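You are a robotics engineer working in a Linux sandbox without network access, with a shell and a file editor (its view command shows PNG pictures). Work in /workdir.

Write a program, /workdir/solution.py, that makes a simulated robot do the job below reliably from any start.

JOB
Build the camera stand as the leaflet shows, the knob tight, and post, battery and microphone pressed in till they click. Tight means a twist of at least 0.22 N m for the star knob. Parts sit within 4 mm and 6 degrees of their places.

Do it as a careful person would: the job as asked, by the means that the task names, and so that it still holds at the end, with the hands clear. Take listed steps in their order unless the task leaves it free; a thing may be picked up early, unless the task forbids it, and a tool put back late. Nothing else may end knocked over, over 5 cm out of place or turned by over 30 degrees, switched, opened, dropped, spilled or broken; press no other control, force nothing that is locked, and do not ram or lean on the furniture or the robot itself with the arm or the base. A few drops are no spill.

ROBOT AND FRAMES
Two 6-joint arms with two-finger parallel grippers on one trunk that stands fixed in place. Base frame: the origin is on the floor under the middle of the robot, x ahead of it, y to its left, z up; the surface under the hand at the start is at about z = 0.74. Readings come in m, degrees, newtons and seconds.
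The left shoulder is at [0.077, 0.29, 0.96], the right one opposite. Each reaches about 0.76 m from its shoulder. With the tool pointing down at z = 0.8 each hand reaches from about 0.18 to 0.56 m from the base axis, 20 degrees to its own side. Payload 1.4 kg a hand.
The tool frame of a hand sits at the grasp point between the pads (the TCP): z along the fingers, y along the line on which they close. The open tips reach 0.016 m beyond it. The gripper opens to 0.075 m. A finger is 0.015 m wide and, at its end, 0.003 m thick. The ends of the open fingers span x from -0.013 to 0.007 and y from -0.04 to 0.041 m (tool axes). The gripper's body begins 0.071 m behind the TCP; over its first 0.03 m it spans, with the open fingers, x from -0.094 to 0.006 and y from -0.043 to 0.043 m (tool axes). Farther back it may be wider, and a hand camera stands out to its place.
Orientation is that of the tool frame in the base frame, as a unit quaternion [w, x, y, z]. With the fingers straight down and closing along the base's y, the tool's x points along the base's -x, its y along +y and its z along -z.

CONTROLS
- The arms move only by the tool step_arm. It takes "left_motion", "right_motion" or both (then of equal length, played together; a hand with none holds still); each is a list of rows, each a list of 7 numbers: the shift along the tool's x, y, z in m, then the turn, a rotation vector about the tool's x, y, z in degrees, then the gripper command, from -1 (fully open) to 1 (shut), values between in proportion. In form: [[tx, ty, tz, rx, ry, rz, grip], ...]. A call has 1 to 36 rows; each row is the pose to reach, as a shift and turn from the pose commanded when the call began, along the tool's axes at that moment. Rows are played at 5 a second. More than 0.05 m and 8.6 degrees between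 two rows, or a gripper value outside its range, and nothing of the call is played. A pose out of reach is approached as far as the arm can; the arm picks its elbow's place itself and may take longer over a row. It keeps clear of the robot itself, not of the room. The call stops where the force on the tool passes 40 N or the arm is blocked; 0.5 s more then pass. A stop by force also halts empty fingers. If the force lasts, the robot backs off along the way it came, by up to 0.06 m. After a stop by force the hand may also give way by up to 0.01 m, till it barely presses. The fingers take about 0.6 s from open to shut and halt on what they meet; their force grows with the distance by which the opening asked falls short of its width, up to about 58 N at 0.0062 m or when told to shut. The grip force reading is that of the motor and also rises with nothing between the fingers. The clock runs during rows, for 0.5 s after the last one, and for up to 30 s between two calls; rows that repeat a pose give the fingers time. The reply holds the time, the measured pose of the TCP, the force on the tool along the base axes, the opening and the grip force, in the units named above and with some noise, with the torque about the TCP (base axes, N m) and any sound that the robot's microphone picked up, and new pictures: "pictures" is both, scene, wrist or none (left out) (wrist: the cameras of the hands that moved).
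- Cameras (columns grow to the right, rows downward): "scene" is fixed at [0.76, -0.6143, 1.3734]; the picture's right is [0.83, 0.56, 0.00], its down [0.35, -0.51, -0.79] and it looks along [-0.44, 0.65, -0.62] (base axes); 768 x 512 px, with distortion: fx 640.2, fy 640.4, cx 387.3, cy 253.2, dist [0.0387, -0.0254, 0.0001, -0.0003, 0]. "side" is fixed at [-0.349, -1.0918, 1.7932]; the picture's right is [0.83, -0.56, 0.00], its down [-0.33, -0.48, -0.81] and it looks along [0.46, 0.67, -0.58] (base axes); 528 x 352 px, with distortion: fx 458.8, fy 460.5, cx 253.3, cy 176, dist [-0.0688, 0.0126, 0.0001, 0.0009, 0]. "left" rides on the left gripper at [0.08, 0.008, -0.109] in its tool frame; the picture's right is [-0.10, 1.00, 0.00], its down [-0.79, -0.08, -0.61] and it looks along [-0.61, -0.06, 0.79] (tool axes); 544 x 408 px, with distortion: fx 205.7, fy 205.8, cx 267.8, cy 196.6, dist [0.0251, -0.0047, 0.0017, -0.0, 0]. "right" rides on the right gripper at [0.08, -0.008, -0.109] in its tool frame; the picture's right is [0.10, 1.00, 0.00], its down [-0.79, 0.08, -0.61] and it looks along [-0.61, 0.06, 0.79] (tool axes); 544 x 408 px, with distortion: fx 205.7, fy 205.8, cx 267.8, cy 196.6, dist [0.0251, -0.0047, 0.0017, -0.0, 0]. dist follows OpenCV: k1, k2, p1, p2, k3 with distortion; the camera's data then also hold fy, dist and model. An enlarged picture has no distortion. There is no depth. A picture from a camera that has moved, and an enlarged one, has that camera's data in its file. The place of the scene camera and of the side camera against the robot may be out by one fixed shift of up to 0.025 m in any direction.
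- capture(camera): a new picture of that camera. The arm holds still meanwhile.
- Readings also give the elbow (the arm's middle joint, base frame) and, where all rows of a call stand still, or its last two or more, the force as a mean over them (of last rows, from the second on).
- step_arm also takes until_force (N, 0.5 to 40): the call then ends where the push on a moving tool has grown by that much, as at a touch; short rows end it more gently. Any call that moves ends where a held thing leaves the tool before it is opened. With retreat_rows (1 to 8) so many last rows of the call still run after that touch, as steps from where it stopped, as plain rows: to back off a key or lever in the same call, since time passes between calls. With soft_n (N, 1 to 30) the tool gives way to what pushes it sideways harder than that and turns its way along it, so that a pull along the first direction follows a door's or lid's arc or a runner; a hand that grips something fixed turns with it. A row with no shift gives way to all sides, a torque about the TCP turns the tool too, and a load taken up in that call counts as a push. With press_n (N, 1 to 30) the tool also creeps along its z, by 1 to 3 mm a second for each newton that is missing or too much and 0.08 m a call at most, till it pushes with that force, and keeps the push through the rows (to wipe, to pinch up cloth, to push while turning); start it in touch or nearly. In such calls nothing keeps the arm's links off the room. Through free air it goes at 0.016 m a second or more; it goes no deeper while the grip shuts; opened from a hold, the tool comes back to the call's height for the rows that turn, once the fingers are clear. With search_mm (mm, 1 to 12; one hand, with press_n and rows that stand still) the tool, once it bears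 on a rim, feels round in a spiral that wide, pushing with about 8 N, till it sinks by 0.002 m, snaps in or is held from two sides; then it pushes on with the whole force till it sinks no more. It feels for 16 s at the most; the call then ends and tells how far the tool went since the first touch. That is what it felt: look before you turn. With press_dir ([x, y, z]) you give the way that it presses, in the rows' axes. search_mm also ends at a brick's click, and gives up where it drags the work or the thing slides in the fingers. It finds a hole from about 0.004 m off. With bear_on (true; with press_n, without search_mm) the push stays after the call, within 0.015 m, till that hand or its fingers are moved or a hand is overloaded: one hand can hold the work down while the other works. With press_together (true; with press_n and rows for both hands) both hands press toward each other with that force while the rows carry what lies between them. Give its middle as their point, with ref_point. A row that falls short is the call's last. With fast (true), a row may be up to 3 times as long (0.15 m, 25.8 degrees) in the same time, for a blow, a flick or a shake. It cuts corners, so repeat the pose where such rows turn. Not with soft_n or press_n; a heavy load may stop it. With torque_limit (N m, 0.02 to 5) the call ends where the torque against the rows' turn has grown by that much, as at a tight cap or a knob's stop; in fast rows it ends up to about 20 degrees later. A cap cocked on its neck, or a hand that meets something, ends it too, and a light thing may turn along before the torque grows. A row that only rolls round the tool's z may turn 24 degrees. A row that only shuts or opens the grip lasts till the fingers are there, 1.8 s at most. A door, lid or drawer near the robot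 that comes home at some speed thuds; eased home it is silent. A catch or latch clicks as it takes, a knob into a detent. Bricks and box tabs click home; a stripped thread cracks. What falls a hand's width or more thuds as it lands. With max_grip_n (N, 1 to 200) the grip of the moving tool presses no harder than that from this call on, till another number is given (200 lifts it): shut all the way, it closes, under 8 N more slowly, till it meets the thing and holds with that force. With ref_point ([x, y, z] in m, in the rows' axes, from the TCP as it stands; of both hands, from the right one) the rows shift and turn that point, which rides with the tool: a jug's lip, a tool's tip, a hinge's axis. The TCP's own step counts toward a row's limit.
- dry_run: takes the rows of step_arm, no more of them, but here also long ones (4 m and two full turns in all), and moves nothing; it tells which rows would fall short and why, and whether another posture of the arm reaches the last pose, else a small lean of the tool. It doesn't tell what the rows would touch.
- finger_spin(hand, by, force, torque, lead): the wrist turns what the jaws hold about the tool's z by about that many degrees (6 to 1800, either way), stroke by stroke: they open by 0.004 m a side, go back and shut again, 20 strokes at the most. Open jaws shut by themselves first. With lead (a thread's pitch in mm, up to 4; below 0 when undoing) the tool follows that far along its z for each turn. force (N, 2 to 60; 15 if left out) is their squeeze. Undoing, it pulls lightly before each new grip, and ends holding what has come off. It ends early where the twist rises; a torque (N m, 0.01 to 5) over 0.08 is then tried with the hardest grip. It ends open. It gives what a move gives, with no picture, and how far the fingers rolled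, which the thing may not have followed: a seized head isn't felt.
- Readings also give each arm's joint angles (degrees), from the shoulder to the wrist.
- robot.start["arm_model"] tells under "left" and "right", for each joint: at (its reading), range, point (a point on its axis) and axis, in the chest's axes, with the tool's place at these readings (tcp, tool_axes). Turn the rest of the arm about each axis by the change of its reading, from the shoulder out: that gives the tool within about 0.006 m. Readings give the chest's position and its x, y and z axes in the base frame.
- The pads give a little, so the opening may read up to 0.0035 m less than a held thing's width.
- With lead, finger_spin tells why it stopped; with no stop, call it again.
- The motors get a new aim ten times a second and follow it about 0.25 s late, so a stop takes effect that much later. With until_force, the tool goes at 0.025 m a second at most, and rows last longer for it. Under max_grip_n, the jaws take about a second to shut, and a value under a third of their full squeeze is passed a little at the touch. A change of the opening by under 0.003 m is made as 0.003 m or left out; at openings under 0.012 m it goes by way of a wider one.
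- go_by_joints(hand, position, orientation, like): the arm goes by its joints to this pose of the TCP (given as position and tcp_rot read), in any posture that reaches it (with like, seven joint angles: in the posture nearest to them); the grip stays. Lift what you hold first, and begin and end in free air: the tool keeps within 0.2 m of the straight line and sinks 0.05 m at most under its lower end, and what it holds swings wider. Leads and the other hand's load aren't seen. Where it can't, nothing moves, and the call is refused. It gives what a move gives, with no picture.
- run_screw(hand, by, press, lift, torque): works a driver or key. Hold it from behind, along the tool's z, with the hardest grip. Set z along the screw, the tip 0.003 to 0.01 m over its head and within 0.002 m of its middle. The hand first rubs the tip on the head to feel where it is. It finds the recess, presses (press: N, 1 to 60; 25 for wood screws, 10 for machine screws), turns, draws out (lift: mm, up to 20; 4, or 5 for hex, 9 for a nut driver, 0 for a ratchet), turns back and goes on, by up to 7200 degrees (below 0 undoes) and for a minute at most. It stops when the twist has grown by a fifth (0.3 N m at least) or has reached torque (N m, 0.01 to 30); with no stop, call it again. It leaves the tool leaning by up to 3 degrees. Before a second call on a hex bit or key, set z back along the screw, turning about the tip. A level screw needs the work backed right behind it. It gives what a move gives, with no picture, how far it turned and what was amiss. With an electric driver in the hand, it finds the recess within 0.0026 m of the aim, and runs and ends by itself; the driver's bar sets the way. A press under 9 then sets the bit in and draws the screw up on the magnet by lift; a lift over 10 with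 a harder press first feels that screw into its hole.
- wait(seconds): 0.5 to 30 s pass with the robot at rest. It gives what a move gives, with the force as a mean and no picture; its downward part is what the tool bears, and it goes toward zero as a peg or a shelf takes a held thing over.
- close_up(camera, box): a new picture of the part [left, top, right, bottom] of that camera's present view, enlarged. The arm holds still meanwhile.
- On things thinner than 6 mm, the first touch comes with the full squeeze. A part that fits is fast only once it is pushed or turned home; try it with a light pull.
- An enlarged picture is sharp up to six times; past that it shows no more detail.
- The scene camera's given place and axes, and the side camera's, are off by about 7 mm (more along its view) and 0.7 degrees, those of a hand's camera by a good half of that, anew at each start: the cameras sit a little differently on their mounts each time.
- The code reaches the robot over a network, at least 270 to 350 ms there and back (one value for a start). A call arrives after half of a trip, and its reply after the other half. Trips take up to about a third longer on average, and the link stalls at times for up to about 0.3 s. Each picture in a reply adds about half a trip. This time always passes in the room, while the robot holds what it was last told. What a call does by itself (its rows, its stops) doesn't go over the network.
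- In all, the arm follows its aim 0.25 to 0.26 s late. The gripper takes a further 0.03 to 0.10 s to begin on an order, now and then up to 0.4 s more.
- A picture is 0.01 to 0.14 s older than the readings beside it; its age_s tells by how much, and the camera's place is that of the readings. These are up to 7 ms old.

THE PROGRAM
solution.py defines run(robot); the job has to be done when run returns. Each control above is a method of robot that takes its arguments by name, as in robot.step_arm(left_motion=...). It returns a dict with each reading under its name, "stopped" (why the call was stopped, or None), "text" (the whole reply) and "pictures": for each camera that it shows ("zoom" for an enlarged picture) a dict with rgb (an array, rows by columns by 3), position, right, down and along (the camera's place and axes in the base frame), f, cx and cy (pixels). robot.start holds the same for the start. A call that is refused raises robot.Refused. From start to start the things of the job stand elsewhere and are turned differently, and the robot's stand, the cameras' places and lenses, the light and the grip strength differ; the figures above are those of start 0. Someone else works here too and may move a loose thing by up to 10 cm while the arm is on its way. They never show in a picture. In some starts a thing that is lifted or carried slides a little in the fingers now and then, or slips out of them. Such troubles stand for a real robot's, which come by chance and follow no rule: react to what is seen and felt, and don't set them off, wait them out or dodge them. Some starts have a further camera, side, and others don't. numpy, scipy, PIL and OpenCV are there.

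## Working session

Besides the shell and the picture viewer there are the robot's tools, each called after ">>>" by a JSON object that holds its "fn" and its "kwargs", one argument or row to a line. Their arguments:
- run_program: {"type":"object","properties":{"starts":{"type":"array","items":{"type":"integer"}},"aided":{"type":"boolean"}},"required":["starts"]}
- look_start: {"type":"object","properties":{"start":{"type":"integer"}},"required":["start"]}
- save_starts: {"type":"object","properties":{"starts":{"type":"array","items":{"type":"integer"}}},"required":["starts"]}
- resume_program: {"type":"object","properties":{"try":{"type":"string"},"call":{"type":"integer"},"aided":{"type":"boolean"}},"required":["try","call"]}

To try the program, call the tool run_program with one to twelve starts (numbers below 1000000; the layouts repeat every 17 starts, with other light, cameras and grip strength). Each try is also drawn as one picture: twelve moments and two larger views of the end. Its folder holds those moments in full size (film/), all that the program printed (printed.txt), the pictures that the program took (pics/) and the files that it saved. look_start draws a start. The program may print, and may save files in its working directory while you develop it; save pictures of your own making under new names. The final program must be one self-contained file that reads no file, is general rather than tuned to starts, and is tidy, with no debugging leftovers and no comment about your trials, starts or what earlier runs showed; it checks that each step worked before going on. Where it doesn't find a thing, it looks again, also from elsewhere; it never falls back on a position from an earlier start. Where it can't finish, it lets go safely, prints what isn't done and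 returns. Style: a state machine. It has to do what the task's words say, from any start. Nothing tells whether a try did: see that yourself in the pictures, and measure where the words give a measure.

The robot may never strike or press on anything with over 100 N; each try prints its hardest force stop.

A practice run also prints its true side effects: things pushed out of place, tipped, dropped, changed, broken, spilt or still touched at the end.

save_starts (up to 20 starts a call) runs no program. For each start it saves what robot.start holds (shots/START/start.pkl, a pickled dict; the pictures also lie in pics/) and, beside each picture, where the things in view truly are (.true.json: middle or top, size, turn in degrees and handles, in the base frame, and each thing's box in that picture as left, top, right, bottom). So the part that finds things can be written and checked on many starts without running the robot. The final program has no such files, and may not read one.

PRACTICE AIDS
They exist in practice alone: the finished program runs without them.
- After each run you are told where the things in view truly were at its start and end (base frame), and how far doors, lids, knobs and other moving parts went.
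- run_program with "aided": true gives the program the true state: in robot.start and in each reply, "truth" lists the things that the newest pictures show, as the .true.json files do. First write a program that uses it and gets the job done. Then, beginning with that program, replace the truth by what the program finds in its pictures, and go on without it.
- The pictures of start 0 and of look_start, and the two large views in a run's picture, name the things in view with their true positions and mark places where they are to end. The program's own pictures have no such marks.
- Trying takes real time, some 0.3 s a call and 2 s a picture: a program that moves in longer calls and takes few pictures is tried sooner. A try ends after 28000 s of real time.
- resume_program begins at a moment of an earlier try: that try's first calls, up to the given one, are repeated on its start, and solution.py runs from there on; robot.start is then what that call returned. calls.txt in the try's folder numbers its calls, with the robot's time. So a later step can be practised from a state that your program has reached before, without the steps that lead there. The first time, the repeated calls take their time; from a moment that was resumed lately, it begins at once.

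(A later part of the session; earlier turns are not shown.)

```bash
cd /workdir; ls dev dev/src; wc -l dev/src/*.py; cat dev/src/_dev.py dev/src/a_math.py dev/src/b_shape.py
```

```text
dev:
__pycache__
base.py
c1.py
cal.pkl
dims.py
f1.py
fr.pkl
harness.py
k1.py
k2.py
k3.py
k4.py
k5.py
k6.py
kin.py
o1.txt
o2.txt
show.py
src
t1.py
t2.py
t3.py
t4.py
t5.py
t6.py
t7.py

dev/src:
_dev.py
a_math.py
b_shape.py
c_parts.py
d_view.py
e_belief.py
f_sight.py
   17 dev/src/_dev.py
  173 dev/src/a_math.py
  138 dev/src/b_shape.py
  231 dev/src/c_parts.py
  254 dev/src/d_view.py
  149 dev/src/e_belief.py
  224 dev/src/f_sight.py
 1186 total
import os
TRACE={'file':None,'n':0,'pics':False,'t':0}
def trace(*a):
    import numpy as np
    np.set_printoptions(precision=2,suppress=True,linewidth=200)
    if TRACE['file']: print('%.0f'%TRACE['t'],*a,file=TRACE['file'],flush=True)
def trace_fit(sight,view,name,match,fit,expected,good,slack):
    if not TRACE['file']: return
    if not hasattr(view,'id'): TRACE['n']+=1;view.id=TRACE['n'];view.im=np.ascontiguousarray((255*(view.rgb/255.)**0.7).astype(np.uint8));view.k=0
    if fit is None: trace('  fit',view.id,view.camera,name,'none');return
    c=PARTS[name].shape.middle;E=sight.belief.where(view.frame)[:3,:3]
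    d=E@(apply(fit.pose,c)-apply(expected,c));r=E@rotvec(fit.pose@inv(expected))
    trace('  fit',view.id,view.camera,name,'OK ' if good else 'BAD','s%.2f n%d seen%.2f sur%.1f tint%.2f'%(fit.score,fit.count,fit.share_seen,fit.surprise,match.tint_share(fit.pose)),(d*1e3).round(1),(r/DEG).round(1),'' if slack is None else 'slack' if not isinstance(slack,str) else slack)
    if TRACE['pics']:
        for p in match.samples(fit.pose,400)[1]: cv2.circle(view.im,tuple(np.round(p*16).astype(int)),12,(0,255,0) if good else (255,0,0),-1,cv2.LINE_AA,4)
        view.k+=1;cv2.putText(view.im,f'{view.id} {view.camera} {name} {fit.score:.2f}',(4,14*view.k),0,.45,(255,255,0),1,cv2.LINE_AA)
        os.makedirs('ov',exist_ok=True);cv2.imwrite(f'ov/{view.id:03d}.jpg',view.im[:,:,::-1])
import cv2
import numpy as np
from scipy.spatial import ConvexHull
from scipy.spatial.transform import Rotation

MM = 1e-3
DEG = np.pi / 180
X, Y, Z = np.eye(3)


# ---------------------------------------------------------------- geometry

def rot(v):
    return cv2.Rodrigues(np.asarray(v, float).reshape(3))[0]


def rotvec(R):
    return Rotation.from_matrix(R[:3, :3]).as_rotvec()


def rx(a):
    c, s = np.cos(a), np.sin(a)
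    return np.array([[1, 0, 0], [0, c, -s], [0, s, c]])


def ry(a):
    c, s = np.cos(a), np.sin(a)
    return np.array([[c, 0, s], [0, 1, 0], [-s, 0, c]])


def rz(a):
    c, s = np.cos(a), np.sin(a)
    return np.array([[c, -s, 0], [s, c, 0], [0, 0, 1]])


def pose(R=None, p=(0, 0, 0)):
    T = np.eye(4)
    if R is not None:
        T[:3, :3] = R
    T[:3, 3] = p
    return T


def shift(x=0.0, y=0.0, z=0.0):
    return pose(None, (x, y, z))


def inv(T):
    return pose(T[:3, :3].T, -T[:3, :3].T @ T[:3, 3])


def apply(T, points):
    return np.asarray(points, float) @ T[:3, :3].T + T[:3, 3]


def twist(d):
    """The pose for a six-vector: a shift and a rotation vector."""
    return pose(rot(d[3:]), d[:3])


def untwist(T):
    return np.r_[T[:3, 3], rotvec(T)]


def adjoint(T):
    """Carries a small twist from the frame T into the frame that T is given in."""
    R, (x, y, z) = T[:3, :3], T[:3, 3]
    A = np.zeros((6, 6))
    A[:3, :3] = A[3:, 3:] = R
    A[:3, 3:] = np.array([[0, -z, y], [z, 0, -x], [-y, x, 0]]) @ R
    return A


def unit(v):
    v = np.asarray(v, float)
    return v / np.maximum(np.linalg.norm(v, axis=-1, keepdims=True), 1e-12)


def norm(v):
    return float(np.linalg.norm(v))


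def wrap(a, period=2 * np.pi):
    return (a + period / 2) % period - period / 2


def angle_of(T):
    return np.arccos(np.clip((np.trace(T[:3, :3]) - 1) / 2, -1, 1))


def blend(A, B, share):
    """The pose that lies this share of the way from A to B."""
    return A @ twist(share * untwist(inv(A) @ B))


def yaw_of(T):
    return np.arctan2(T[1, 0] - T[0, 1], T[0, 0] + T[1, 1])


def lean_of(T):
    return np.arccos(np.clip(T[2, 2], -1, 1))


def spread(*sigmas):
    """A covariance from six standard deviations, in mm and degrees."""
    return np.diag(np.square(np.array(sigmas, float) * [MM, MM, MM, DEG, DEG, DEG]))


# -------------------------------------------------------------- kinematics

SIDE = {"left": -1, "right": 1}
JOINT_LOW = np.radians([-148, -88, 2, -88, 2, -118])
JOINT_HIGH = np.radians([173, 118, 175, 88, 178, 118])
UPPER_ARM, FOREARM, FOREARM_BEND = 0.264, np.hypot(0.06, 0.245), np.arctan2(0.06, 0.245)


def shoulder(side):
    return np.array([0.06, -0.3 * SIDE[side], 0.96])


def chain(side, q):
    """The tool's pose at these joint angles, with a point on each joint's axis and the axes."""
    s = SIDE[side]
    p1, R = shoulder(side), rz(s * q[0])
    across = R[:, 1]
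    p2, R = p1 + R @ [0.02, 0, 0], R @ ry(q[1])
    p3, R = p2 + R @ [0, 0, UPPER_ARM], R @ ry(q[2])
    p4, R = p3 + R @ [-0.06, 0, 0.245], R @ ry(q[3])
    wrist, a5, R = p4 + R @ [0, 0, 0.074], s * R[:, 0], R @ rx(s * q[4])
    a6, R = R[:, 1], R @ ry(q[5])
    tool = pose(R @ np.array([[1, 0, 0], [0, 0, s], [0, -s, 0]]), wrist + R @ [0.044, 0.1663 * s, 0])
    return tool, np.array([p1, p2, p3, p4, wrist, wrist]), np.array([s * Z, across, across, across, a5, a6])


def tool_pose(side, q):
    return chain(side, q)[0]


def jacobian(side, q):
    T, points, axes = chain(side, q)
    return np.vstack([np.cross(axes, T[:3, 3] - points).T, axes.T])


def joints_for(side, T):
    """The elbow-up joint angles for a tool pose, or a stack of them; NaN beyond the arm's length."""
    s = SIDE[side]
    x, z = T[..., :3, 0], T[..., :3, 2]
    wrist = T[..., :3, 3] - 0.044 * x - 0.1663 * z - shoulder(side)
    heading = np.arctan2(wrist[..., 1], wrist[..., 0])
    cos, sin = np.cos(heading), np.sin(heading)
    pitch = wrap(np.arctan2(cos * z[..., 0] + sin * z[..., 1], z[..., 2]) - 2.6) + 2.6
    q5 = np.arccos(np.clip(s * (cos * z[..., 1] - sin * z[..., 0]), -1, 1))
    out = np.hypot(wrist[..., 0], wrist[..., 1]) - 0.02 - 0.074 * np.sin(pitch)
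    up = wrist[..., 2] - 0.074 * np.cos(pitch)
    c = (out * out + up * up - UPPER_ARM ** 2 - FOREARM ** 2) / (2 * UPPER_ARM * FOREARM)
    elbow = np.arccos(np.where(np.abs(c) <= 1, c, np.nan))
    q2 = np.arctan2(out, up) - np.arctan2(FOREARM * np.sin(elbow), UPPER_ARM + FOREARM * c)
    q3 = elbow + FOREARM_BEND
    ahead, across = cos * x[..., 0] + sin * x[..., 1], cos * x[..., 1] - sin * x[..., 0]
    level, upward = ahead * np.cos(pitch) - x[..., 2] * np.sin(pitch), ahead * np.sin(pitch) + x[..., 2] * np.cos(pitch)
    q6 = np.arctan2(s * np.sin(q5) * across - np.cos(q5) * upward, level)
    return np.stack([s * heading, q2, q3, pitch - q2 - q3, q5, q6], -1)


def joint_room(q):
    """How far a posture is from the nearest joint limit or from a stretched elbow; below 0 if out of reach."""
    room = np.minimum(np.minimum(q - JOINT_LOW, JOINT_HIGH - q).min(-1), (q[..., 2] - FOREARM_BEND - 12 * DEG) / 2)
    return np.nan_to_num(room, nan=-1.0)


def downward(position, heading=0.0, tilt=0.0):
    """A tool pose whose fingers point down and lean by tilt toward heading; the camera is behind."""
    return pose(rz(heading) @ ry(-tilt) @ np.diag([-1.0, 1, -1]), position)


# ------------------------------------------------------------------ shapes

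class Shape:
    """A rigid thing, built in mm: points along its edges, and convex solids that hide what is behind them."""

    def __init__(self, step=2.0):
        self.step, self.rows, self.solids, self.hulls, self.volumes = step, [], [], [], []

    def edge(self, a, b, n1, n2, bevel=0.0, count=None):
        """A straight edge between faces with the normals n1 and n2."""
        a, b = np.array(a, float), np.array(b, float)
        count = count or max(1, int(round(norm(b - a) / self.step)))
        for t in (np.arange(count) + 0.5) / count:
            self.rows.append(np.r_[a + t * (b - a), unit(b - a), unit(n1), unit(n2), bevel, 0, 0])

    def solid(self, points):
        points = np.array(points, float)
        hull = ConvexHull(points)
        self.solids.append(np.unique(np.round(hull.equations, 5), axis=0) * [1, 1, 1, MM])
        self.volumes.append(hull.volume)
        self.hulls.append(points * MM)

    def block(self, xs, ys, zs):
        self.solid([(x, y, z) for x in xs for y in ys for z in zs])

    def outline(self, corners, z0, z1, bevel, ends=(0, 1), uprights=True):
        """The edges of a prism; corners run anticlockwise round matter, clockwise round a hole."""
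        corners = np.array([(x, y, 0.0) for x, y in corners])
        along = unit(np.roll(corners, -1, 0) - corners)
        out = np.cross(along, Z)
        for k, a in enumerate(corners):
            b = corners[(k + 1) % len(corners)]
            gap = along[k] * min(1.0, norm(b - a) / 8)
            for end in ends:
                z = (z0, z1)[end] * Z
                self.edge(a + gap + z, b - gap + z, out[k], (-Z, Z)[end], bevel)
            if uprights and z1 - z0 > 3:
                convex = np.cross(along[k - 1], along[k])[2] > 0
                self.edge(a + (z0 + 1) * Z, a + (z1 - 1) * Z, out[k - 1], out[k], bevel * convex)

    def box(self, x, y, width, depth, z0, z1, bevel=1.0, ends=(0, 1)):
        self.outline(rectangle(x, y, width, depth), z0, z1, bevel, ends)
        self.block((x - width / 2, x + width / 2), (y - depth / 2, y + depth / 2), (z0, z1))

    def frame(self, x, y, outer, inner, z0, z1, bevel=1.0, ends=(0, 1)):
        """A box with a rectangular hole from top to bottom."""
        self.outline(rectangle(x, y, *outer), z0, z1, bevel, ends)
        self.outline(rectangle(x, y, *inner)[::-1], z0, z1, bevel / 2, ends)
        for s in (-0.5, 0.5):
            self.block((x + s * inner[0], x + s * outer[0]), (y - outer[1] / 2, y + outer[1] / 2), (z0, z1))
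            self.block((x - outer[0] / 2, x + outer[0] / 2), (y + s * inner[1], y + s * outer[1]), (z0, z1))

    def circle(self, x, y, radius, z, n1, n2):
        """A round edge; the faces' normals are given as (outward, upward)."""
        count = 4 * max(3, int(round(radius * 1.5 / self.step)))
        for a in np.arange(count) * 2 * np.pi / count:
            out, along = rz(a)[:, 0], rz(a)[:, 1]
            p = np.array([x, y, z]) + radius * out
            self.edge(p - along, p + along, n1[0] * out + n1[1] * Z, n2[0] * out + n2[1] * Z, count=1)

    def turned(self, x, y, profile, rims):
        """A convex turned body, from (radius, height) pairs going up; rims lists those with a sharp edge."""
        normals = [(0, -1)]
        for (r0, z0), (r1, z1) in zip(profile, profile[1:]):
            normals.append((z1 - z0, r0 - r1))
            count = max(1, int(round((z1 - z0) / self.step)))
            for t in (np.arange(count) + 0.5) / count:
                for limb in (-1, 1):
                    self.rows.append(np.r_[x, y, z0 + t * (z1 - z0), Z, X, X, r0 + t * (r1 - r0), limb,
                                           (r1 - r0) / (z1 - z0)])
        normals.append((0, 1))
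        for k in rims:
            self.circle(x, y, *profile[k], normals[k], normals[k + 1])
        self.solid([(x + r * np.cos(a), y + r * np.sin(a), z) for a in np.arange(10) * np.pi / 5 for r, z in profile])

    def rod(self, x, y, radius, z0, z1, rims=(0, 1)):
        self.turned(x, y, [(radius, z0), (radius, z1)], rims)

    def done(self):
        rows = np.array(self.rows).reshape(-1, 15)
        self.point, self.along, self.n1, self.n2 = rows[:, :3] * MM, rows[:, 3:6], rows[:, 6:9], rows[:, 9:12]
        self.bevel, self.limb, self.flare = rows[:, 12] * MM, rows[:, 13], rows[:, 14]
        self.ridge = unit(self.n1 + self.n2)
        inset = self.bevel / np.maximum((self.ridge * self.n1).sum(1), 0.3)
        self.core = self.point - self.ridge * (inset * (self.limb == 0))[:, None]
        self.corners = np.vstack(self.hulls)
        self.middle = (self.corners.min(0) + self.corners.max(0)) / 2
        self.radius = np.linalg.norm(self.corners - self.middle, axis=1).max()
        self.centre = np.average([h.mean(0) for h in self.hulls], axis=0, weights=self.volumes)
        self.inner = np.vstack([h.mean(0) + np.array([[0.5], [0.7]])[np.arange(len(h)) % 2] * (h - h.mean(0))
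                                for h in self.hulls])
        self.planes = np.vstack(self.solids)
        self.starts = np.cumsum([0] + [len(s) for s in self.solids[:-1]])
        return self

    def hides(self, eye, points, margin=-0.15 * MM):
        """Which of the points (in the shape's frame) it hides from the eye."""
        hidden = np.zeros(len(points), bool)
        ray = eye - points
        t = np.clip(((self.middle - points) * ray).sum(1) / (ray * ray).sum(1), 0, 1)
        near = np.linalg.norm(points + t[:, None] * ray - self.middle, axis=1) < self.radius + 2 * abs(margin)
        if near.any():
            outside = self.planes[:, :3] @ points[near].T + self.planes[:, 3:] - margin
            rate = self.planes[:, :3] @ ray[near].T
            crossing = -outside / np.where(np.abs(rate) < 1e-12, 1e-12, rate)
            enter = np.maximum.reduceat(np.where(rate <= -1e-12, crossing, 0), self.starts)
            leave = np.minimum.reduceat(np.where(rate > -1e-12, crossing, 1), self.starts)
            hidden[near] = (np.maximum(enter, 0) < np.minimum(leave, 1)).any(0)
        return hidden

    def distance(self, points):
        """A lower bound of each point's distance from the shape; below zero inside."""
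        outside = self.planes[:, :3] @ points.T + self.planes[:, 3:]
        return np.maximum.reduceat(outside, self.starts).min(0)

    def contour(self, eye):
        """The edge points as seen from the eye, their directions, which are outlines, and which are in sight."""
        view = unit(eye - self.core)
        front1, front2 = (view * self.n1).sum(1) > 0, (view * self.n2).sum(1) > 0
        side = unit(np.cross(self.along, view))
        slant = (view * self.along).sum(1)
        is_limb = self.limb != 0
        is_outline = (front1 != front2) | is_limb
        out = np.where(is_outline[:, None], side * np.sign((side * self.ridge).sum(1))[:, None], self.ridge)
        toward = self.flare * slant / np.sqrt(np.maximum(1 - slant ** 2, 1e-6))
        round_out = (side * (self.limb * np.sqrt(np.maximum(1 - toward ** 2, 0)))[:, None]
                     + np.cross(side, self.along) * toward[:, None])
        out[is_limb] = round_out[is_limb]
        points = self.core + self.bevel[:, None] * out
        seen = (front1 | front2 | is_limb) & (np.abs(slant) < 0.97) & (np.abs(toward) < 0.9)
        seen[seen] = ~self.hides(eye, np.where(is_limb[:, None], points, self.point)[seen])
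        return points, self.along + self.flare[:, None] * out, is_outline, seen


def rectangle(x, y, width, depth):
    return [(x + a * width / 2, y + b * depth / 2) for a, b in ((1, -1), (1, 1), (-1, 1), (-1, -1))]
```

```bash
cd /workdir; cat dev/src/c_parts.py dev/src/d_view.py
```

```text
# --------------------------------------------------- the parts, measured in mm

def plate_shape():
    s = Shape(3)
    s.box(0, 0, 200, 140, 0, 12, 3.0)
    grid = rectangle(23, -12, 85.3, 85.3)
    for k in range(4):
        s.edge((*grid[k], 12.2), (*grid[k - 1], 12.2), Z, Z)
    s.step = 1.5
    s.frame(-75, 0, (38, 38), (24.8, 24.8), 12, 40, 0.5)
    s.rod(78, 50, 11, 12, 31.5)
    s.circle(78, 50, 3.2, 31.5, (-1, 0), (0, 1))
    return s.done()


def block_shape():
    s = Shape(3)
    s.frame(0, 32.5, (52, 65), (28, 28), 0, 34, ends=(1,))
    s.box(0, -32.5, 52, 65, 0, 28, ends=(1,))
    s.outline(rectangle(0, 0, 52, 130), 0, 1, 1.0, ends=(0,))
    s.outline(rectangle(0, -32.5, 8.8, 8.8)[::-1], 27, 28, 0.3, ends=(1,))
    return s.done()


def post_shape():
    s = Shape()
    s.box(0, 0, 24, 24, 0, 100)
    s.box(0, 0, 16, 16, 100, 166)
    s.step = 1
    s.turned(0, 0, [(3.8, 166), (3.8, 177.5), (2, 180)], (0, 2))
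    return s.done()


def spacer_shape():
    s = Shape(1.5)
    s.frame(0, 0, (28, 28), (16.7, 16.7), 0, 28)
    return s.done()


def hub_and_bar(end):
    s = Shape(1.5)
    s.frame(0, 0, (30, 30), (16.7, 16.7), 0, 20)
    s.step = 2
    for y in (-1, 1):
        for z, normal in ((0, -Z), (11.6, Z)):
            s.edge((16, 8 * y, z), (end - 1, 8 * y, z), y * Y, normal, 1.0)
    s.block((15, end), (-8, 8), (0, 11.6))
    return s


def lamp_shape():
    s = hub_and_bar(65)
    for radius, out in ((45, 1), (27, -1)):
        s.circle(110, 0, radius - 0.4 * out, 11, (out, 0), (0, 1))
        s.circle(110, 0, radius - 0.4 * out, 0.4, (out, 0), (0, -1))
    for k in range(12):
        s.solid([(110 + r * np.cos(a), r * np.sin(a), z)
                 for a in (k * np.pi / 6, (k + 1) * np.pi / 6) for r in (28.2, 44.6) for z in (0, 11)])
    return s.done()


def arm_shape():
    s = hub_and_bar(77)
    s.frame(110.5, 0, (66, 56), (58.2, 48.1), 0, 18)
    s.outline(rectangle(110.5, 0, 48, 39.5)[::-1], 2, 3, 0.3, ends=(1,))
    for g in (-0.5, 0.5):
        s.block((110.5 + 48 * g, 110.5 + 58.2 * g), (-24, 24), (0, 3))
        s.block((81.5, 139.5), (39.5 * g, 48 * g), (0, 3))
    return s.done()


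def knob_shape():
    s = Shape(1.5)
    s.rod(0, 0, 11.5, 0, 14.5, rims=(0,))
    star = [(20, 17.9, 16, 17.9)[k % 4] * rz(k * np.pi / 12)[:2, 0] for k in range(24)]
    s.outline(star, 14.5, 26, 0, uprights=False)
    for k in range(6):
        R = rz(k * np.pi / 3)
        s.edge(R @ [20, 0, 15.5], R @ [20, 0, 25], R @ rz(0.7) @ X, R @ rz(-0.7) @ X)
        lobe = [(0, 0)] + [star[(4 * k + j) % 24] for j in (-2, 0, 2)]
        s.solid([(x, y, z) for x, y in lobe for z in (14.5, 26)])
    return s.done()


def camera_shape():
    s = Shape()
    s.rod(0, 0, 17.7, 0, 22, rims=(0,))
    s.box(0, 0, 56, 46, 22, 73, 1.5)
    s.frame(0, 0, (50, 40), (43, 33), 73, 80, 0.6)
    return s.done()


def battery_shape():
    s = Shape(1.5)
    s.box(0, 0, 42, 32, 0, 20, 1.3)
    return s.done()


def microphone_shape():
    s = Shape(1.5)
    s.turned(0, 0, [(1.2, 0), (3, 1.5), (3, 18)], (0,))
    s.turned(0, 0, [(7.9, 18), (7.9, 62.5), (6, 66)], (0,))
    s.turned(0, 0, [(7.5, 66), (12.7, 71.5), (12.7, 84), (11, 93), (5, 98)], (0, 4))
    return s.done()


class Part:
    """A thing of the kit. Lengths are given in mm and kept in m.

    tint: red over green and blue over green, then the least and most brightness, as logarithms against the table.
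    ups: which of its directions point up when it rests on the table; the first is how it is laid out.
    turns, flips: its shape looks the same after 1/turns of a turn about z, and (flips) upside down.
    grips: (place, line of closing, width, drawback); a drawback of 3 or more serves only to fetch the part.
    host, seat: what it is mounted on, and where. It meets its close fit `tight` above the seat, and is free
    of the host `clear` above it. mark: (middle, half width, half height) of a face with print or a display.
    """

    def __init__(self, shape, tint, mass=0.0, ups=(Z,), turns=1, flips=False, grips=(), host=None, seat=(0, 0, 0),
                 tight=0.0, clear=0.0, clicks=False, mark=None):
        self.shape, self.tint, self.mass, self.host, self.clicks = shape, tint, mass, host, clicks
        self.seat, self.tight, self.clear = shift(*np.array(seat) * MM), tight * MM, clear * MM
        self.mark = None if mark is None else np.array(mark, float) * MM
        self.turns = [pose(rz(2 * np.pi * k / turns)) for k in range(turns)]
        self.flip = shift(*shape.middle) @ pose(rx(np.pi)) @ shift(*-shape.middle)
        self.likenesses = self.turns + [self.flip @ S for S in self.turns] * flips
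        self.grips = [(np.array(at) * MM, np.array(line, float), width * MM, cost) for at, line, width, cost in grips]
        self.rests = [self.resting(up) for up in ups]
        self.skin = self.surface_points()

    def resting(self, up):
        """Its pose on a table at height 0 with this direction up, and its centre of mass over the origin."""
        R = Rotation.align_vectors([Z, X], [unit(up), np.cross(Y + 0.01 * Z, up)], [1, 1e-6])[0].as_matrix()
        T = pose(R, -R @ self.shape.centre)
        return shift(z=-apply(T, self.shape.corners)[:, 2].min()) @ T

    def surface_points(self):
        """Points on its edges and through its body, some 7 mm apart."""
        low, high = self.shape.corners.min(0), self.shape.corners.max(0)
        grid = np.stack(np.meshgrid(*[np.arange(a + 3 * MM, b, 9 * MM) for a, b in zip(low, high)]), -1).reshape(-1, 3)
        points = np.vstack([self.shape.corners, self.shape.point, grid[self.shape.distance(grid) < 0]])
        return points[np.unique(np.floor(points / (7 * MM)), axis=0, return_index=True)[1]]


BAR_GRIPS = [((0, 0, 11), Y, 30, 0), ((29, 0, 6), Y, 16, 0.4), ((50, 0, 6), Y, 16, 1.0), ((0, 0, 17), X, 30, 1.0)]
RING_GRIPS = [(110 * X + 36 * rz(a)[:, 0] + 6 * Z, rz(a)[:, 0], 18, 3) for a in np.radians(range(-135, 136, 45))]
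TRAY_GRIPS = [((110, 0, 10), Y, 56, 3), ((110, 0, 15), X, 66, 4)]
PARTS = {
    "plate": Part(plate_shape(), (-0.04, 0.06, -3.0, -0.45)),
    "block": Part(block_shape(), (0.19, -0.27, -1.4, 0.3)),
    "post": Part(post_shape(), (-0.02, 0.03, -1.2, 0.4), 0.12, (X, Z), turns=4, host="plate", seat=(-75, 0, 12),
                 tight=28, clear=28, clicks=True,
                 grips=[((0, 0, 125), Y, 16, 0), ((0, 0, 150), Y, 16, 0.3), ((0, 0, 80), Y, 24, 0.2)]),
    "lamp": Part(lamp_shape(), (-0.01, 0.02, -0.4, 1.0), 0.06, (Z, (-0.06, 0, -1)), host="post", seat=(0, 0, 100), tight=66, clear=80,
                 grips=BAR_GRIPS + RING_GRIPS),
    "spacer": Part(spacer_shape(), (0.17, -0.85, -1.8, 0.3), 0.02, (Z, X), turns=4, flips=True, host="post",
                   seat=(0, 0, 120), tight=46, clear=60, grips=[((0, 0, 14), Y, 28, 0)]),
    "arm": Part(arm_shape(), (-0.25, 0.35, -2.5, -0.3), 0.05,
                (Z, (-0.02, 0, -1), (0.14, 1, 0), (0.14, -1, 0)), host="post", seat=(0, 0, 148), tight=18, clear=32,
                grips=BAR_GRIPS + TRAY_GRIPS),
    "knob": Part(knob_shape(), (0.82, -0.04, -2.0, 0.0), 0.02, (Z, -Z, (0, 1, 0.43)), turns=6, host="post", seat=(0, 0, 168),
                 tight=12, clear=12, grips=[((0, 0, 20), Y, 33, 0)]),
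    "camera": Part(camera_shape(), (-0.03, 0.07, -2.2, 0.1), 0.12, (Z, X, Y, -Z), turns=2, host="arm", seat=(110.5, 0, -19),
                   tight=15, clear=37, grips=[((0, 0, 55), Y, 46, 0), ((0, 0, 55), X, 56, 0.1)],
                   mark=((0, -23, 47.5), (23, 0, 0), (0, 0, 21))),
    "battery": Part(battery_shape(), (-0.38, -0.16, -1.9, 0.0), 0.05, (Z, X, Y), turns=2, flips=True, host="camera",
                    seat=(0, 0, 73), tight=7, clear=7, clicks=True,
                    grips=[((0, 0, 12), Y, 32, 0), ((0, 0, 12), X, 42, 0.1)],
                    mark=((0, 0, 20), (17, 0, 0), (0, 12, 0))),
    "microphone": Part(microphone_shape(), (-0.02, 0.04, -3.0, -0.45), 0.03, ((1, 0, 0.075),), turns=24, host="plate",
                       seat=(78, 50, 13.5), tight=18, clear=18, clicks=True,
                       grips=[((0, 0, 42), Y, 16, 0), ((0, 0, 52), Y, 16, 0.2), ((0, 0, 32), Y, 16, 0.3)]),
}
STEPS = ["post", "lamp", "spacer", "arm", "knob", "camera", "battery", "microphone"]
POST_IN_BLOCK = shift(0, 32.5 * MM, 8 * MM)


# ------------------------------------------------------- the robot's own shape

FULL_OPENING = 0.075
FINGER = [(15, -5, 7, 2.5, 2.7), (0, -17.3, 7, 3, 5.5), (-12, -25, 7, 3, 7.6), (-48, -51, 7.2, 4, 22.5),
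          (-69, -94, 7.2, 6, 27)]    # z, back and front x, thickness at the back and at the front


def add_finger(s, sign, gap):
    def at(x, y, z):
        return x, sign * (y + gap), z
    s.edge(at(7, 0.3, 13.6), at(7, 1.9, 13.6), X, Z - 0.9 * X, count=8)
    s.edge(at(6.7, 3, 14), at(6.8, 7.6, -12.1), X, sign * Y - X, count=25)
    s.edge(at(6.8, 7.6, -12.1), at(7.2, 23.3, -50.5), X, sign * Y - X, count=30)
    back = [at(-6.7, 0, 12), at(-17.3, 0, 0), at(-30, 0, -20), at(-44, 0, -40)]
    for a, b in zip(back, back[1:]):
        s.edge(a, b, -sign * Y, -X, count=12)
    for pair in zip(FINGER, FINGER[1:]):
        s.solid([at(x, y, z) for z, x0, x1, y0, y1 in pair for x, y in ((x1, 0), (x1, y1), (x0, 0), (x0, y0))])
    return s


def hand_shape():
    s = Shape()
    s.block((-94, 10), (-48, 48), (-101, -66))
    s.rod(-44, 0, 40, -215, -101)
    return s.done()


def rod_shape(radius, length):
    s = Shape()
    s.rod(0, 0, radius, -radius / 2, length + radius / 2)
    return s.done()


def finger_balls():
    """Balls (x, y, z, radius) that fill a shut finger on the +y side."""
    levels, balls = np.array(FINGER[::-1]), []
    for z in (14.5, 10, 5, 0, -6, -13, -21, -30, -40, -51, -62):
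        x0, x1, y0, y1 = (np.interp(z, levels[:, 0], levels[:, k]) for k in range(1, 5))
        for t in np.linspace(0, 1, int((x1 - x0) / (5 + y1 / 3)) + 2):
            radius = (y0 + t * (y1 - y0)) / 2
            balls.append((x0 + radius + t * (x1 - x0 - 2 * radius), radius, z, radius))
    return np.array(balls) * MM


OPEN_FINGERS = add_finger(add_finger(Shape(), -1, 37.5), 1, 37.5).done()
FINGERS = {sign: add_finger(Shape(), sign, 0).done() for sign in (-1, 1)}
HAND, LINK, WRIST, STALK = hand_shape(), rod_shape(42, 260), rod_shape(55, 74), rod_shape(18, 110)
FINGER_BALLS = finger_balls()
HAND_BALLS = np.array([(x, y, -83, 21) for x in (-80, -55, -30, -6) for y in (-34, 0, 34)]
                      + [(x, y, -72, 9) for x in (-89, 3) for y in (-42, -21, 0, 21, 42)]
                      + [(-44, 0, -120, 42), (-44, 0, -165, 60), (88, 0, -117, 27), (55, 0, -125, 14),
                         (30, 0, -133, 14), (5, 0, -140, 14)]) * MM


# ---------------------------------------------------------------- pictures

class View:
    """One picture without distortion, with its colour gradients at several scales."""

    def __init__(self, picture):
        rgb = np.asarray(picture["rgb"], np.uint8)
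        self.f = float(picture["f"])
        self.centre = np.array([picture["cx"], picture["cy"]], float)
        if "dist" in picture and np.any(picture["dist"]):
            lens = np.array([[self.f, 0, self.centre[0]], [0, picture.get("fy", self.f), self.centre[1]], [0, 0, 1]])
            ideal = np.array([[self.f, 0, self.centre[0]], [0, self.f, self.centre[1]], [0, 0, 1]])
            maps = cv2.initUndistortRectifyMap(lens, np.array(picture["dist"], float), None, ideal,
                                               rgb.shape[1::-1], cv2.CV_32FC1)
            rgb = cv2.remap(rgb, *maps, cv2.INTER_CUBIC, borderMode=cv2.BORDER_REPLICATE)
        self.rgb, self.size = rgb, np.array(rgb.shape[1::-1])
        u, _, v = np.linalg.svd(np.array([picture["right"], picture["down"], picture["along"]], float).T)
        self.stated_pose = pose(u @ v, picture["position"])
        self.images = [np.sqrt(rgb.astype(np.float32) + 4)]
        self.gradients, self.edge_maps, self.tint_maps = {}, {}, {}
        self.colours = np.log(cv2.GaussianBlur(rgb.astype(np.float32), (0, 0), 1.0) + 8)
        self.white = None

    def project(self, points):
        return self.centre + self.f * points[..., :2] / np.maximum(points[..., 2:], 1e-3)

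    def ray(self, pixel):
        return np.r_[(np.asarray(pixel, float) - self.centre) / self.f, 1.0]

    def inside(self, pixels, border=3):
        return ((pixels > border) & (pixels < self.size - 1 - border)).all(-1)

    def at(self, image, pixels):
        u, v = np.clip(np.round(pixels).astype(int), 0, self.size - 1).T
        return image[v, u]

    def tint_map(self, tint):
        """How well each pixel's colour, taken against the table's, agrees with a tint."""
        if tint not in self.tint_maps:
            red, green, blue = np.moveaxis(self.colours - self.white, 2, 0)
            bright = (red + green + blue) / 3
            off = np.hypot(red - green - tint[0], blue - green - tint[1]) / (0.1 + 0.4 * np.hypot(*tint[:2]))
            within = np.clip(np.minimum(bright - tint[2], tint[3] - bright) / 0.2 + 0.5, 0, 1)
            self.tint_maps[tint] = (within / (1 + off ** 6)).astype(np.float32)
        return self.tint_maps[tint]

    def gradient(self, level):
        """The gradients at half the size per level, and the strength that grain alone gives."""
        if level not in self.gradients:
            while len(self.images) <= level:
                self.images.append(cv2.pyrDown(self.images[-1]))
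            smooth = cv2.GaussianBlur(self.images[level], (0, 0), 0.9 if level == 0 else 0.5)
            gx, gy = (cv2.Sobel(smooth, cv2.CV_32F, *d, scale=0.125) for d in ((1, 0), (0, 1)))
            grain = np.percentile(np.sqrt((gx[::2, ::2] ** 2 + gy[::2, ::2] ** 2).sum(2)), 35)
            self.gradients[level] = gx, gy, max(float(grain), 0.025)
        return self.gradients[level]

    def edge_map(self, level):
        """For eight directions, how much each pixel looks like an edge across that direction."""
        if level not in self.edge_maps:
            gx, gy, grain = self.gradient(level)
            xx, yy, xy = (gx * gx).sum(2), (gy * gy).sum(2), (gx * gy).sum(2)
            energy = xx + yy + 1e-9
            strength = energy / (energy + (3 * grain + 0.06) ** 2)
            maps = []
            for a in np.arange(8) * np.pi / 8:
                share = (xx * np.cos(a) ** 2 + yy * np.sin(a) ** 2 + xy * np.sin(2 * a)) / energy
                maps.append(cv2.GaussianBlur((strength * (share ** 4 - 0.2)).astype(np.float32), (0, 0), 0.7))
            self.edge_maps[level] = np.array(maps)
        return self.edge_maps[level]

    def edges_near(self, pixels, normals, level, reach):
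        """For each pixel the likeliest edge along its normal: its offset in pixels and how clear it is."""
        gx, gy, grain = self.gradient(level)
        steps = np.arange(-reach - 1, reach + 1.1, 0.5)
        tangents = normals[:, ::-1] * [-1, 1]
        line = pixels[:, None] / 2 ** level + steps[:, None] * normals[:, None]
        sx = sy = 0
        for slide in (-1.5, 0, 1.5):
            at = (line + slide * tangents[:, None]).astype(np.float32)
            sx = sx + cv2.remap(gx, at, None, cv2.INTER_LINEAR) / 3
            sy = sy + cv2.remap(gy, at, None, cv2.INTER_LINEAR) / 3
        across = np.linalg.norm(sx * normals[:, None, :1] + sy * normals[:, None, 1:], axis=2)
        straight = across ** 2 / ((sx * sx + sy * sy).sum(2) + 1e-9)
        before, here, after = across[:, :-2], across[:, 1:-1], across[:, 2:]
        merit = ((here >= before) & (here > after)) * np.sqrt(here) * straight[:, 1:-1] ** 2
        merit = merit * np.exp(-0.5 * (steps[1:-1] / (0.6 * reach)) ** 2)
        rows, best = np.arange(len(pixels)), merit.argmax(1)
        a, b, c = before[rows, best], here[rows, best], after[rows, best]
        offset = steps[1:-1][best] + 0.25 * (a - c) / np.minimum(a - 2 * b + c, -1e-9)
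        clear = (merit[rows, best] > 0) * b * b / (b * b + (2 * grain + 0.03) ** 2) * straight[rows, best + 1] ** 2
        return np.clip(offset, -reach - 1, reach + 1) * 2 ** level, clear


class Match:
    """Fits a shape's edges to a picture. Poses are those of the shape in the camera's frame."""

    def __init__(self, view, shape, blockers=(), tint=None):
        self.view, self.shape, self.blockers, self.tint = view, shape, blockers, tint

    def unblocked(self, points):
        """Which of the points, given in the camera's frame, are in the picture with no other thing before them."""
        seen = self.view.inside(self.view.project(points)) & (points[:, 2] > 0.02)
        for shape, back, margin in self.blockers:
            if seen.any():
                seen[seen] = ~shape.hides(back[:3, 3], apply(back, points[seen]), margin)
        return seen

    def tint_share(self, T):
        """How much of the shape's picture has the thing's colour."""
        points = apply(T, self.shape.inner)
        pixels = self.view.project(points[self.unblocked(points)])
        return float(self.view.at(self.view.tint_map(self.tint), pixels).mean()) if len(pixels) > 3 else 1.0

    def samples(self, T, most=500):
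        """The edge points in sight, their pixels and normals, and which are outlines."""
        points, along, is_outline, seen = self.shape.contour(inv(T)[:3, 3])
        self.possible = max(int(seen.sum()), 1)
        placed = apply(T, points)
        pixels = self.view.project(placed)
        seen[seen] = self.unblocked(placed[seen])
        self.in_sight = int(seen.sum())
        keep = np.flatnonzero(seen)
        if len(keep) > most:
            keep = keep[np.linspace(0, len(keep) - 1, most).astype(int)]
        ahead = self.view.project(placed[keep] + 1e-4 * along[keep] @ T[:3, :3].T)
        normals = unit(ahead - pixels[keep])[:, ::-1] * [1, -1]
        self.kept = keep
        return points[keep], pixels[keep], normals, is_outline[keep]

    def slopes(self, T, points, normals):
        """Pixels along each normal per unit of the shape's twist."""
        placed = apply(T, points)
        depth = placed[:, 2:]
        g = self.view.f / depth * np.c_[normals, -(normals * placed[:, :2] / depth).sum(1)] @ T[:3, :3]
        return np.c_[g, np.cross(points, g)]

    def level_for(self, T, pixel_size):
        """The coarsest level at which a pixel covers no more than pixel_size on the shape."""
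        per_metre = self.view.f / max(apply(T, self.shape.middle)[2], 0.05)
        return int(np.clip(np.floor(np.log2(pixel_size * per_metre)), 0, 4))

    def slide(self, T, level, reach):
        """The best shift of the shape across the picture, within reach pixels: its merit and the pose."""
        points, pixels, normals, is_outline = self.samples(T, 160)
        if len(points) < 12:
            return -1.0, T
        maps = self.view.edge_map(level)
        r = int(np.ceil(reach / 2 ** level))
        key = (level, r)
        if key not in self.view.edge_maps:
            self.view.edge_maps[key] = np.pad(maps, ((0, 0), (r + 1, r + 1), (r + 1, r + 1)))
        padded = self.view.edge_maps[key]
        cells = np.round(pixels / 2 ** level).astype(int) + 1
        bins = np.round(np.arctan2(normals[:, 1], normals[:, 0]) / (np.pi / 8)).astype(int) % 8
        total = np.zeros((2 * r + 1, 2 * r + 1), np.float32)
        for (u, v), b, twice in zip(cells, bins, is_outline):
            total += (1 + twice) * padded[b, v:v + 2 * r + 1, u:u + 2 * r + 1]
        grid = np.arange(-r, r + 1) / max(r, 1)
        total = total / (len(points) + is_outline.sum() + 10) - 0.04 * (grid[:, None] ** 2 + grid ** 2)
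        if self.tint:
            key = (level, r, self.tint)
            if key not in self.view.edge_maps:
                self.view.edge_maps[key] = np.pad(self.view.tint_map(self.tint)[::2 ** level, ::2 ** level], r + 1)
            inner = self.view.project(apply(T, self.shape.inner[::len(self.shape.inner) // 24 + 1]))
            cells = np.round(inner[self.view.inside(inner, 2 ** level)] / 2 ** level).astype(int) + 1
            for u, v in cells:
                total += 0.25 / len(cells) * self.view.edge_maps[key][v:v + 2 * r + 1, u:u + 2 * r + 1]
        v, u = np.unravel_index(total.argmax(), total.shape)
        middle = apply(T, points.mean(0))
        seen_at = self.view.project(middle) + np.array([u - r, v - r]) * 2 ** level
        return float(total[v, u]), shift(*(self.view.ray(seen_at) * middle[2] - middle)) @ T

    def refine(self, T, expected, covariance, coarsest, finest):
        """Draws the pose T onto the edges, held toward the expected pose by its covariance."""
        stiffness = np.linalg.inv(covariance)
        information = pull = None
        for level in [*range(coarsest, finest - 1, -1), finest]:
            for reach in (3, 2):
                points, pixels, normals, is_outline = self.samples(T)
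                if len(points) < 12:
                    return None
                offset, clear = self.view.edges_near(pixels, normals, level, reach)
                J = self.slopes(T, points, normals)
                per_mm = self.view.f * MM / apply(T, points)[:, 2]
                scatter = np.hypot(0.45 * 2 ** level, per_mm * np.where(is_outline, 0.08, 0.22))
                weight = clear / scatter ** 2 * min(0.4, 16 / max(clear.sum(), 1))
                drift, step = untwist(inv(expected) @ T), np.zeros(6)
                for width in (4, 3, 2, 2):
                    w = weight / (1 + ((offset - J @ step) / (width * scatter)) ** 2) ** 2
                    information, pull = J.T @ (w[:, None] * J), J.T @ (w * offset)
                    step = np.linalg.solve(information + stiffness, pull - stiffness @ drift)
                T = T @ twist(step)
        hits = clear * np.exp(-0.5 * ((offset - J @ step) / (1.5 * scatter)) ** 2)
        share = 1.0 + is_outline
        drift = untwist(inv(expected) @ T)
        self.last = points, normals, offset - J @ step, w, hits
        return Fit(T, information, pull - information @ step, float((hits * share).sum() / share.sum()),
                   self.in_sight / self.possible, float(np.sqrt(drift @ stiffness @ drift)), self.in_sight)

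    def locate(self, expected, covariance, turns=(0.0,)):
        """The best fit within what the covariance allows, also trying these turns about the shape's z."""
        middle = self.shape.middle
        placed = apply(expected, middle)
        if placed[2] < 0.03:
            return None
        across = np.vstack([self.slopes(expected, middle[None], n[None]) for n in np.eye(2)])
        doubt = across @ covariance @ across.T
        reach = min(3 * np.sqrt(np.linalg.eigvalsh(doubt)[-1]), 0.3 * self.view.size[0])
        level = self.level_for(expected, np.clip(self.shape.radius / 14, 1.4 * MM, 2.6 * MM))
        finest = self.level_for(expected, 0.3 * MM)
        rest = covariance - covariance @ across.T @ np.linalg.solve(doubt, across @ covariance)
        starts = [expected @ pose(rz(a)) for a in turns]
        pixel = 2 ** level * placed[2] / self.view.f
        starts = [T @ twist(d) for T in starts for d in self.variations(expected, rest, pixel, 45 // len(turns))]
        if len(starts) > 1 or reach > 1.5 * 2 ** level:
            ranked = sorted((self.slide(T, level, reach) for T in starts), key=lambda r: -r[0])
            starts = []
            for merit, T in ranked:
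                if merit > 0.7 * ranked[0][0] and len(starts) < 3 and all(
                        np.abs(self.view.project(apply(T, self.shape.corners))
                               - self.view.project(apply(S, self.shape.corners))).max() > 3 * 2 ** level
                        for S in starts):
                    starts.append(T)
        fits = []
        for T in starts:
            turn = min(turns, key=lambda a: abs(wrap(a - yaw_of(inv(expected) @ T))))
            fits.append(self.refine(T, expected @ pose(rz(turn)), covariance, level, finest))
        return max((f for f in fits if f), key=lambda f: f.score - 0.003 * f.surprise ** 2, default=None)

    def variations(self, T, covariance, pixel, most):
        """Twists that cover the covariance in steps which deform the shape's picture by some three pixels."""
        corners = self.shape.corners[::3]
        J = np.vstack([self.slopes(T, corners, np.tile(n, (len(corners), 1))) for n in np.eye(2)])
        J *= apply(T, self.shape.middle)[2] / self.view.f / pixel / np.sqrt(len(corners))
        values, vectors = np.linalg.eigh(covariance)
        root = vectors * np.sqrt(np.maximum(values, 0))
        _, effects, ways = np.linalg.svd(J @ root, full_matrices=False)
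        grid = np.zeros((1, 6))
        for k, effect in enumerate(effects[:4]):
            count = int(min(2.5 * effect / 2.5 + 0.3, 5))
            steps = np.arange(-count, count + 1) * max(2.5 / max(effect, 1e-9), 0.5)
            grid = (grid[:, None] + steps[:, None] * ways[k]).reshape(-1, 6)
        return grid[np.argsort((grid ** 2).sum(1))[:max(most, 1)]] @ root.T


class Fit:
    """A fitted pose, with the information and the remaining pull of the edges on its twist."""

    def __init__(self, T, information, pull, score, share_seen, surprise, count):
        self.pose, self.information, self.pull = T, information, pull
        self.score, self.share_seen, self.surprise, self.count = score, share_seen, surprise, count
```

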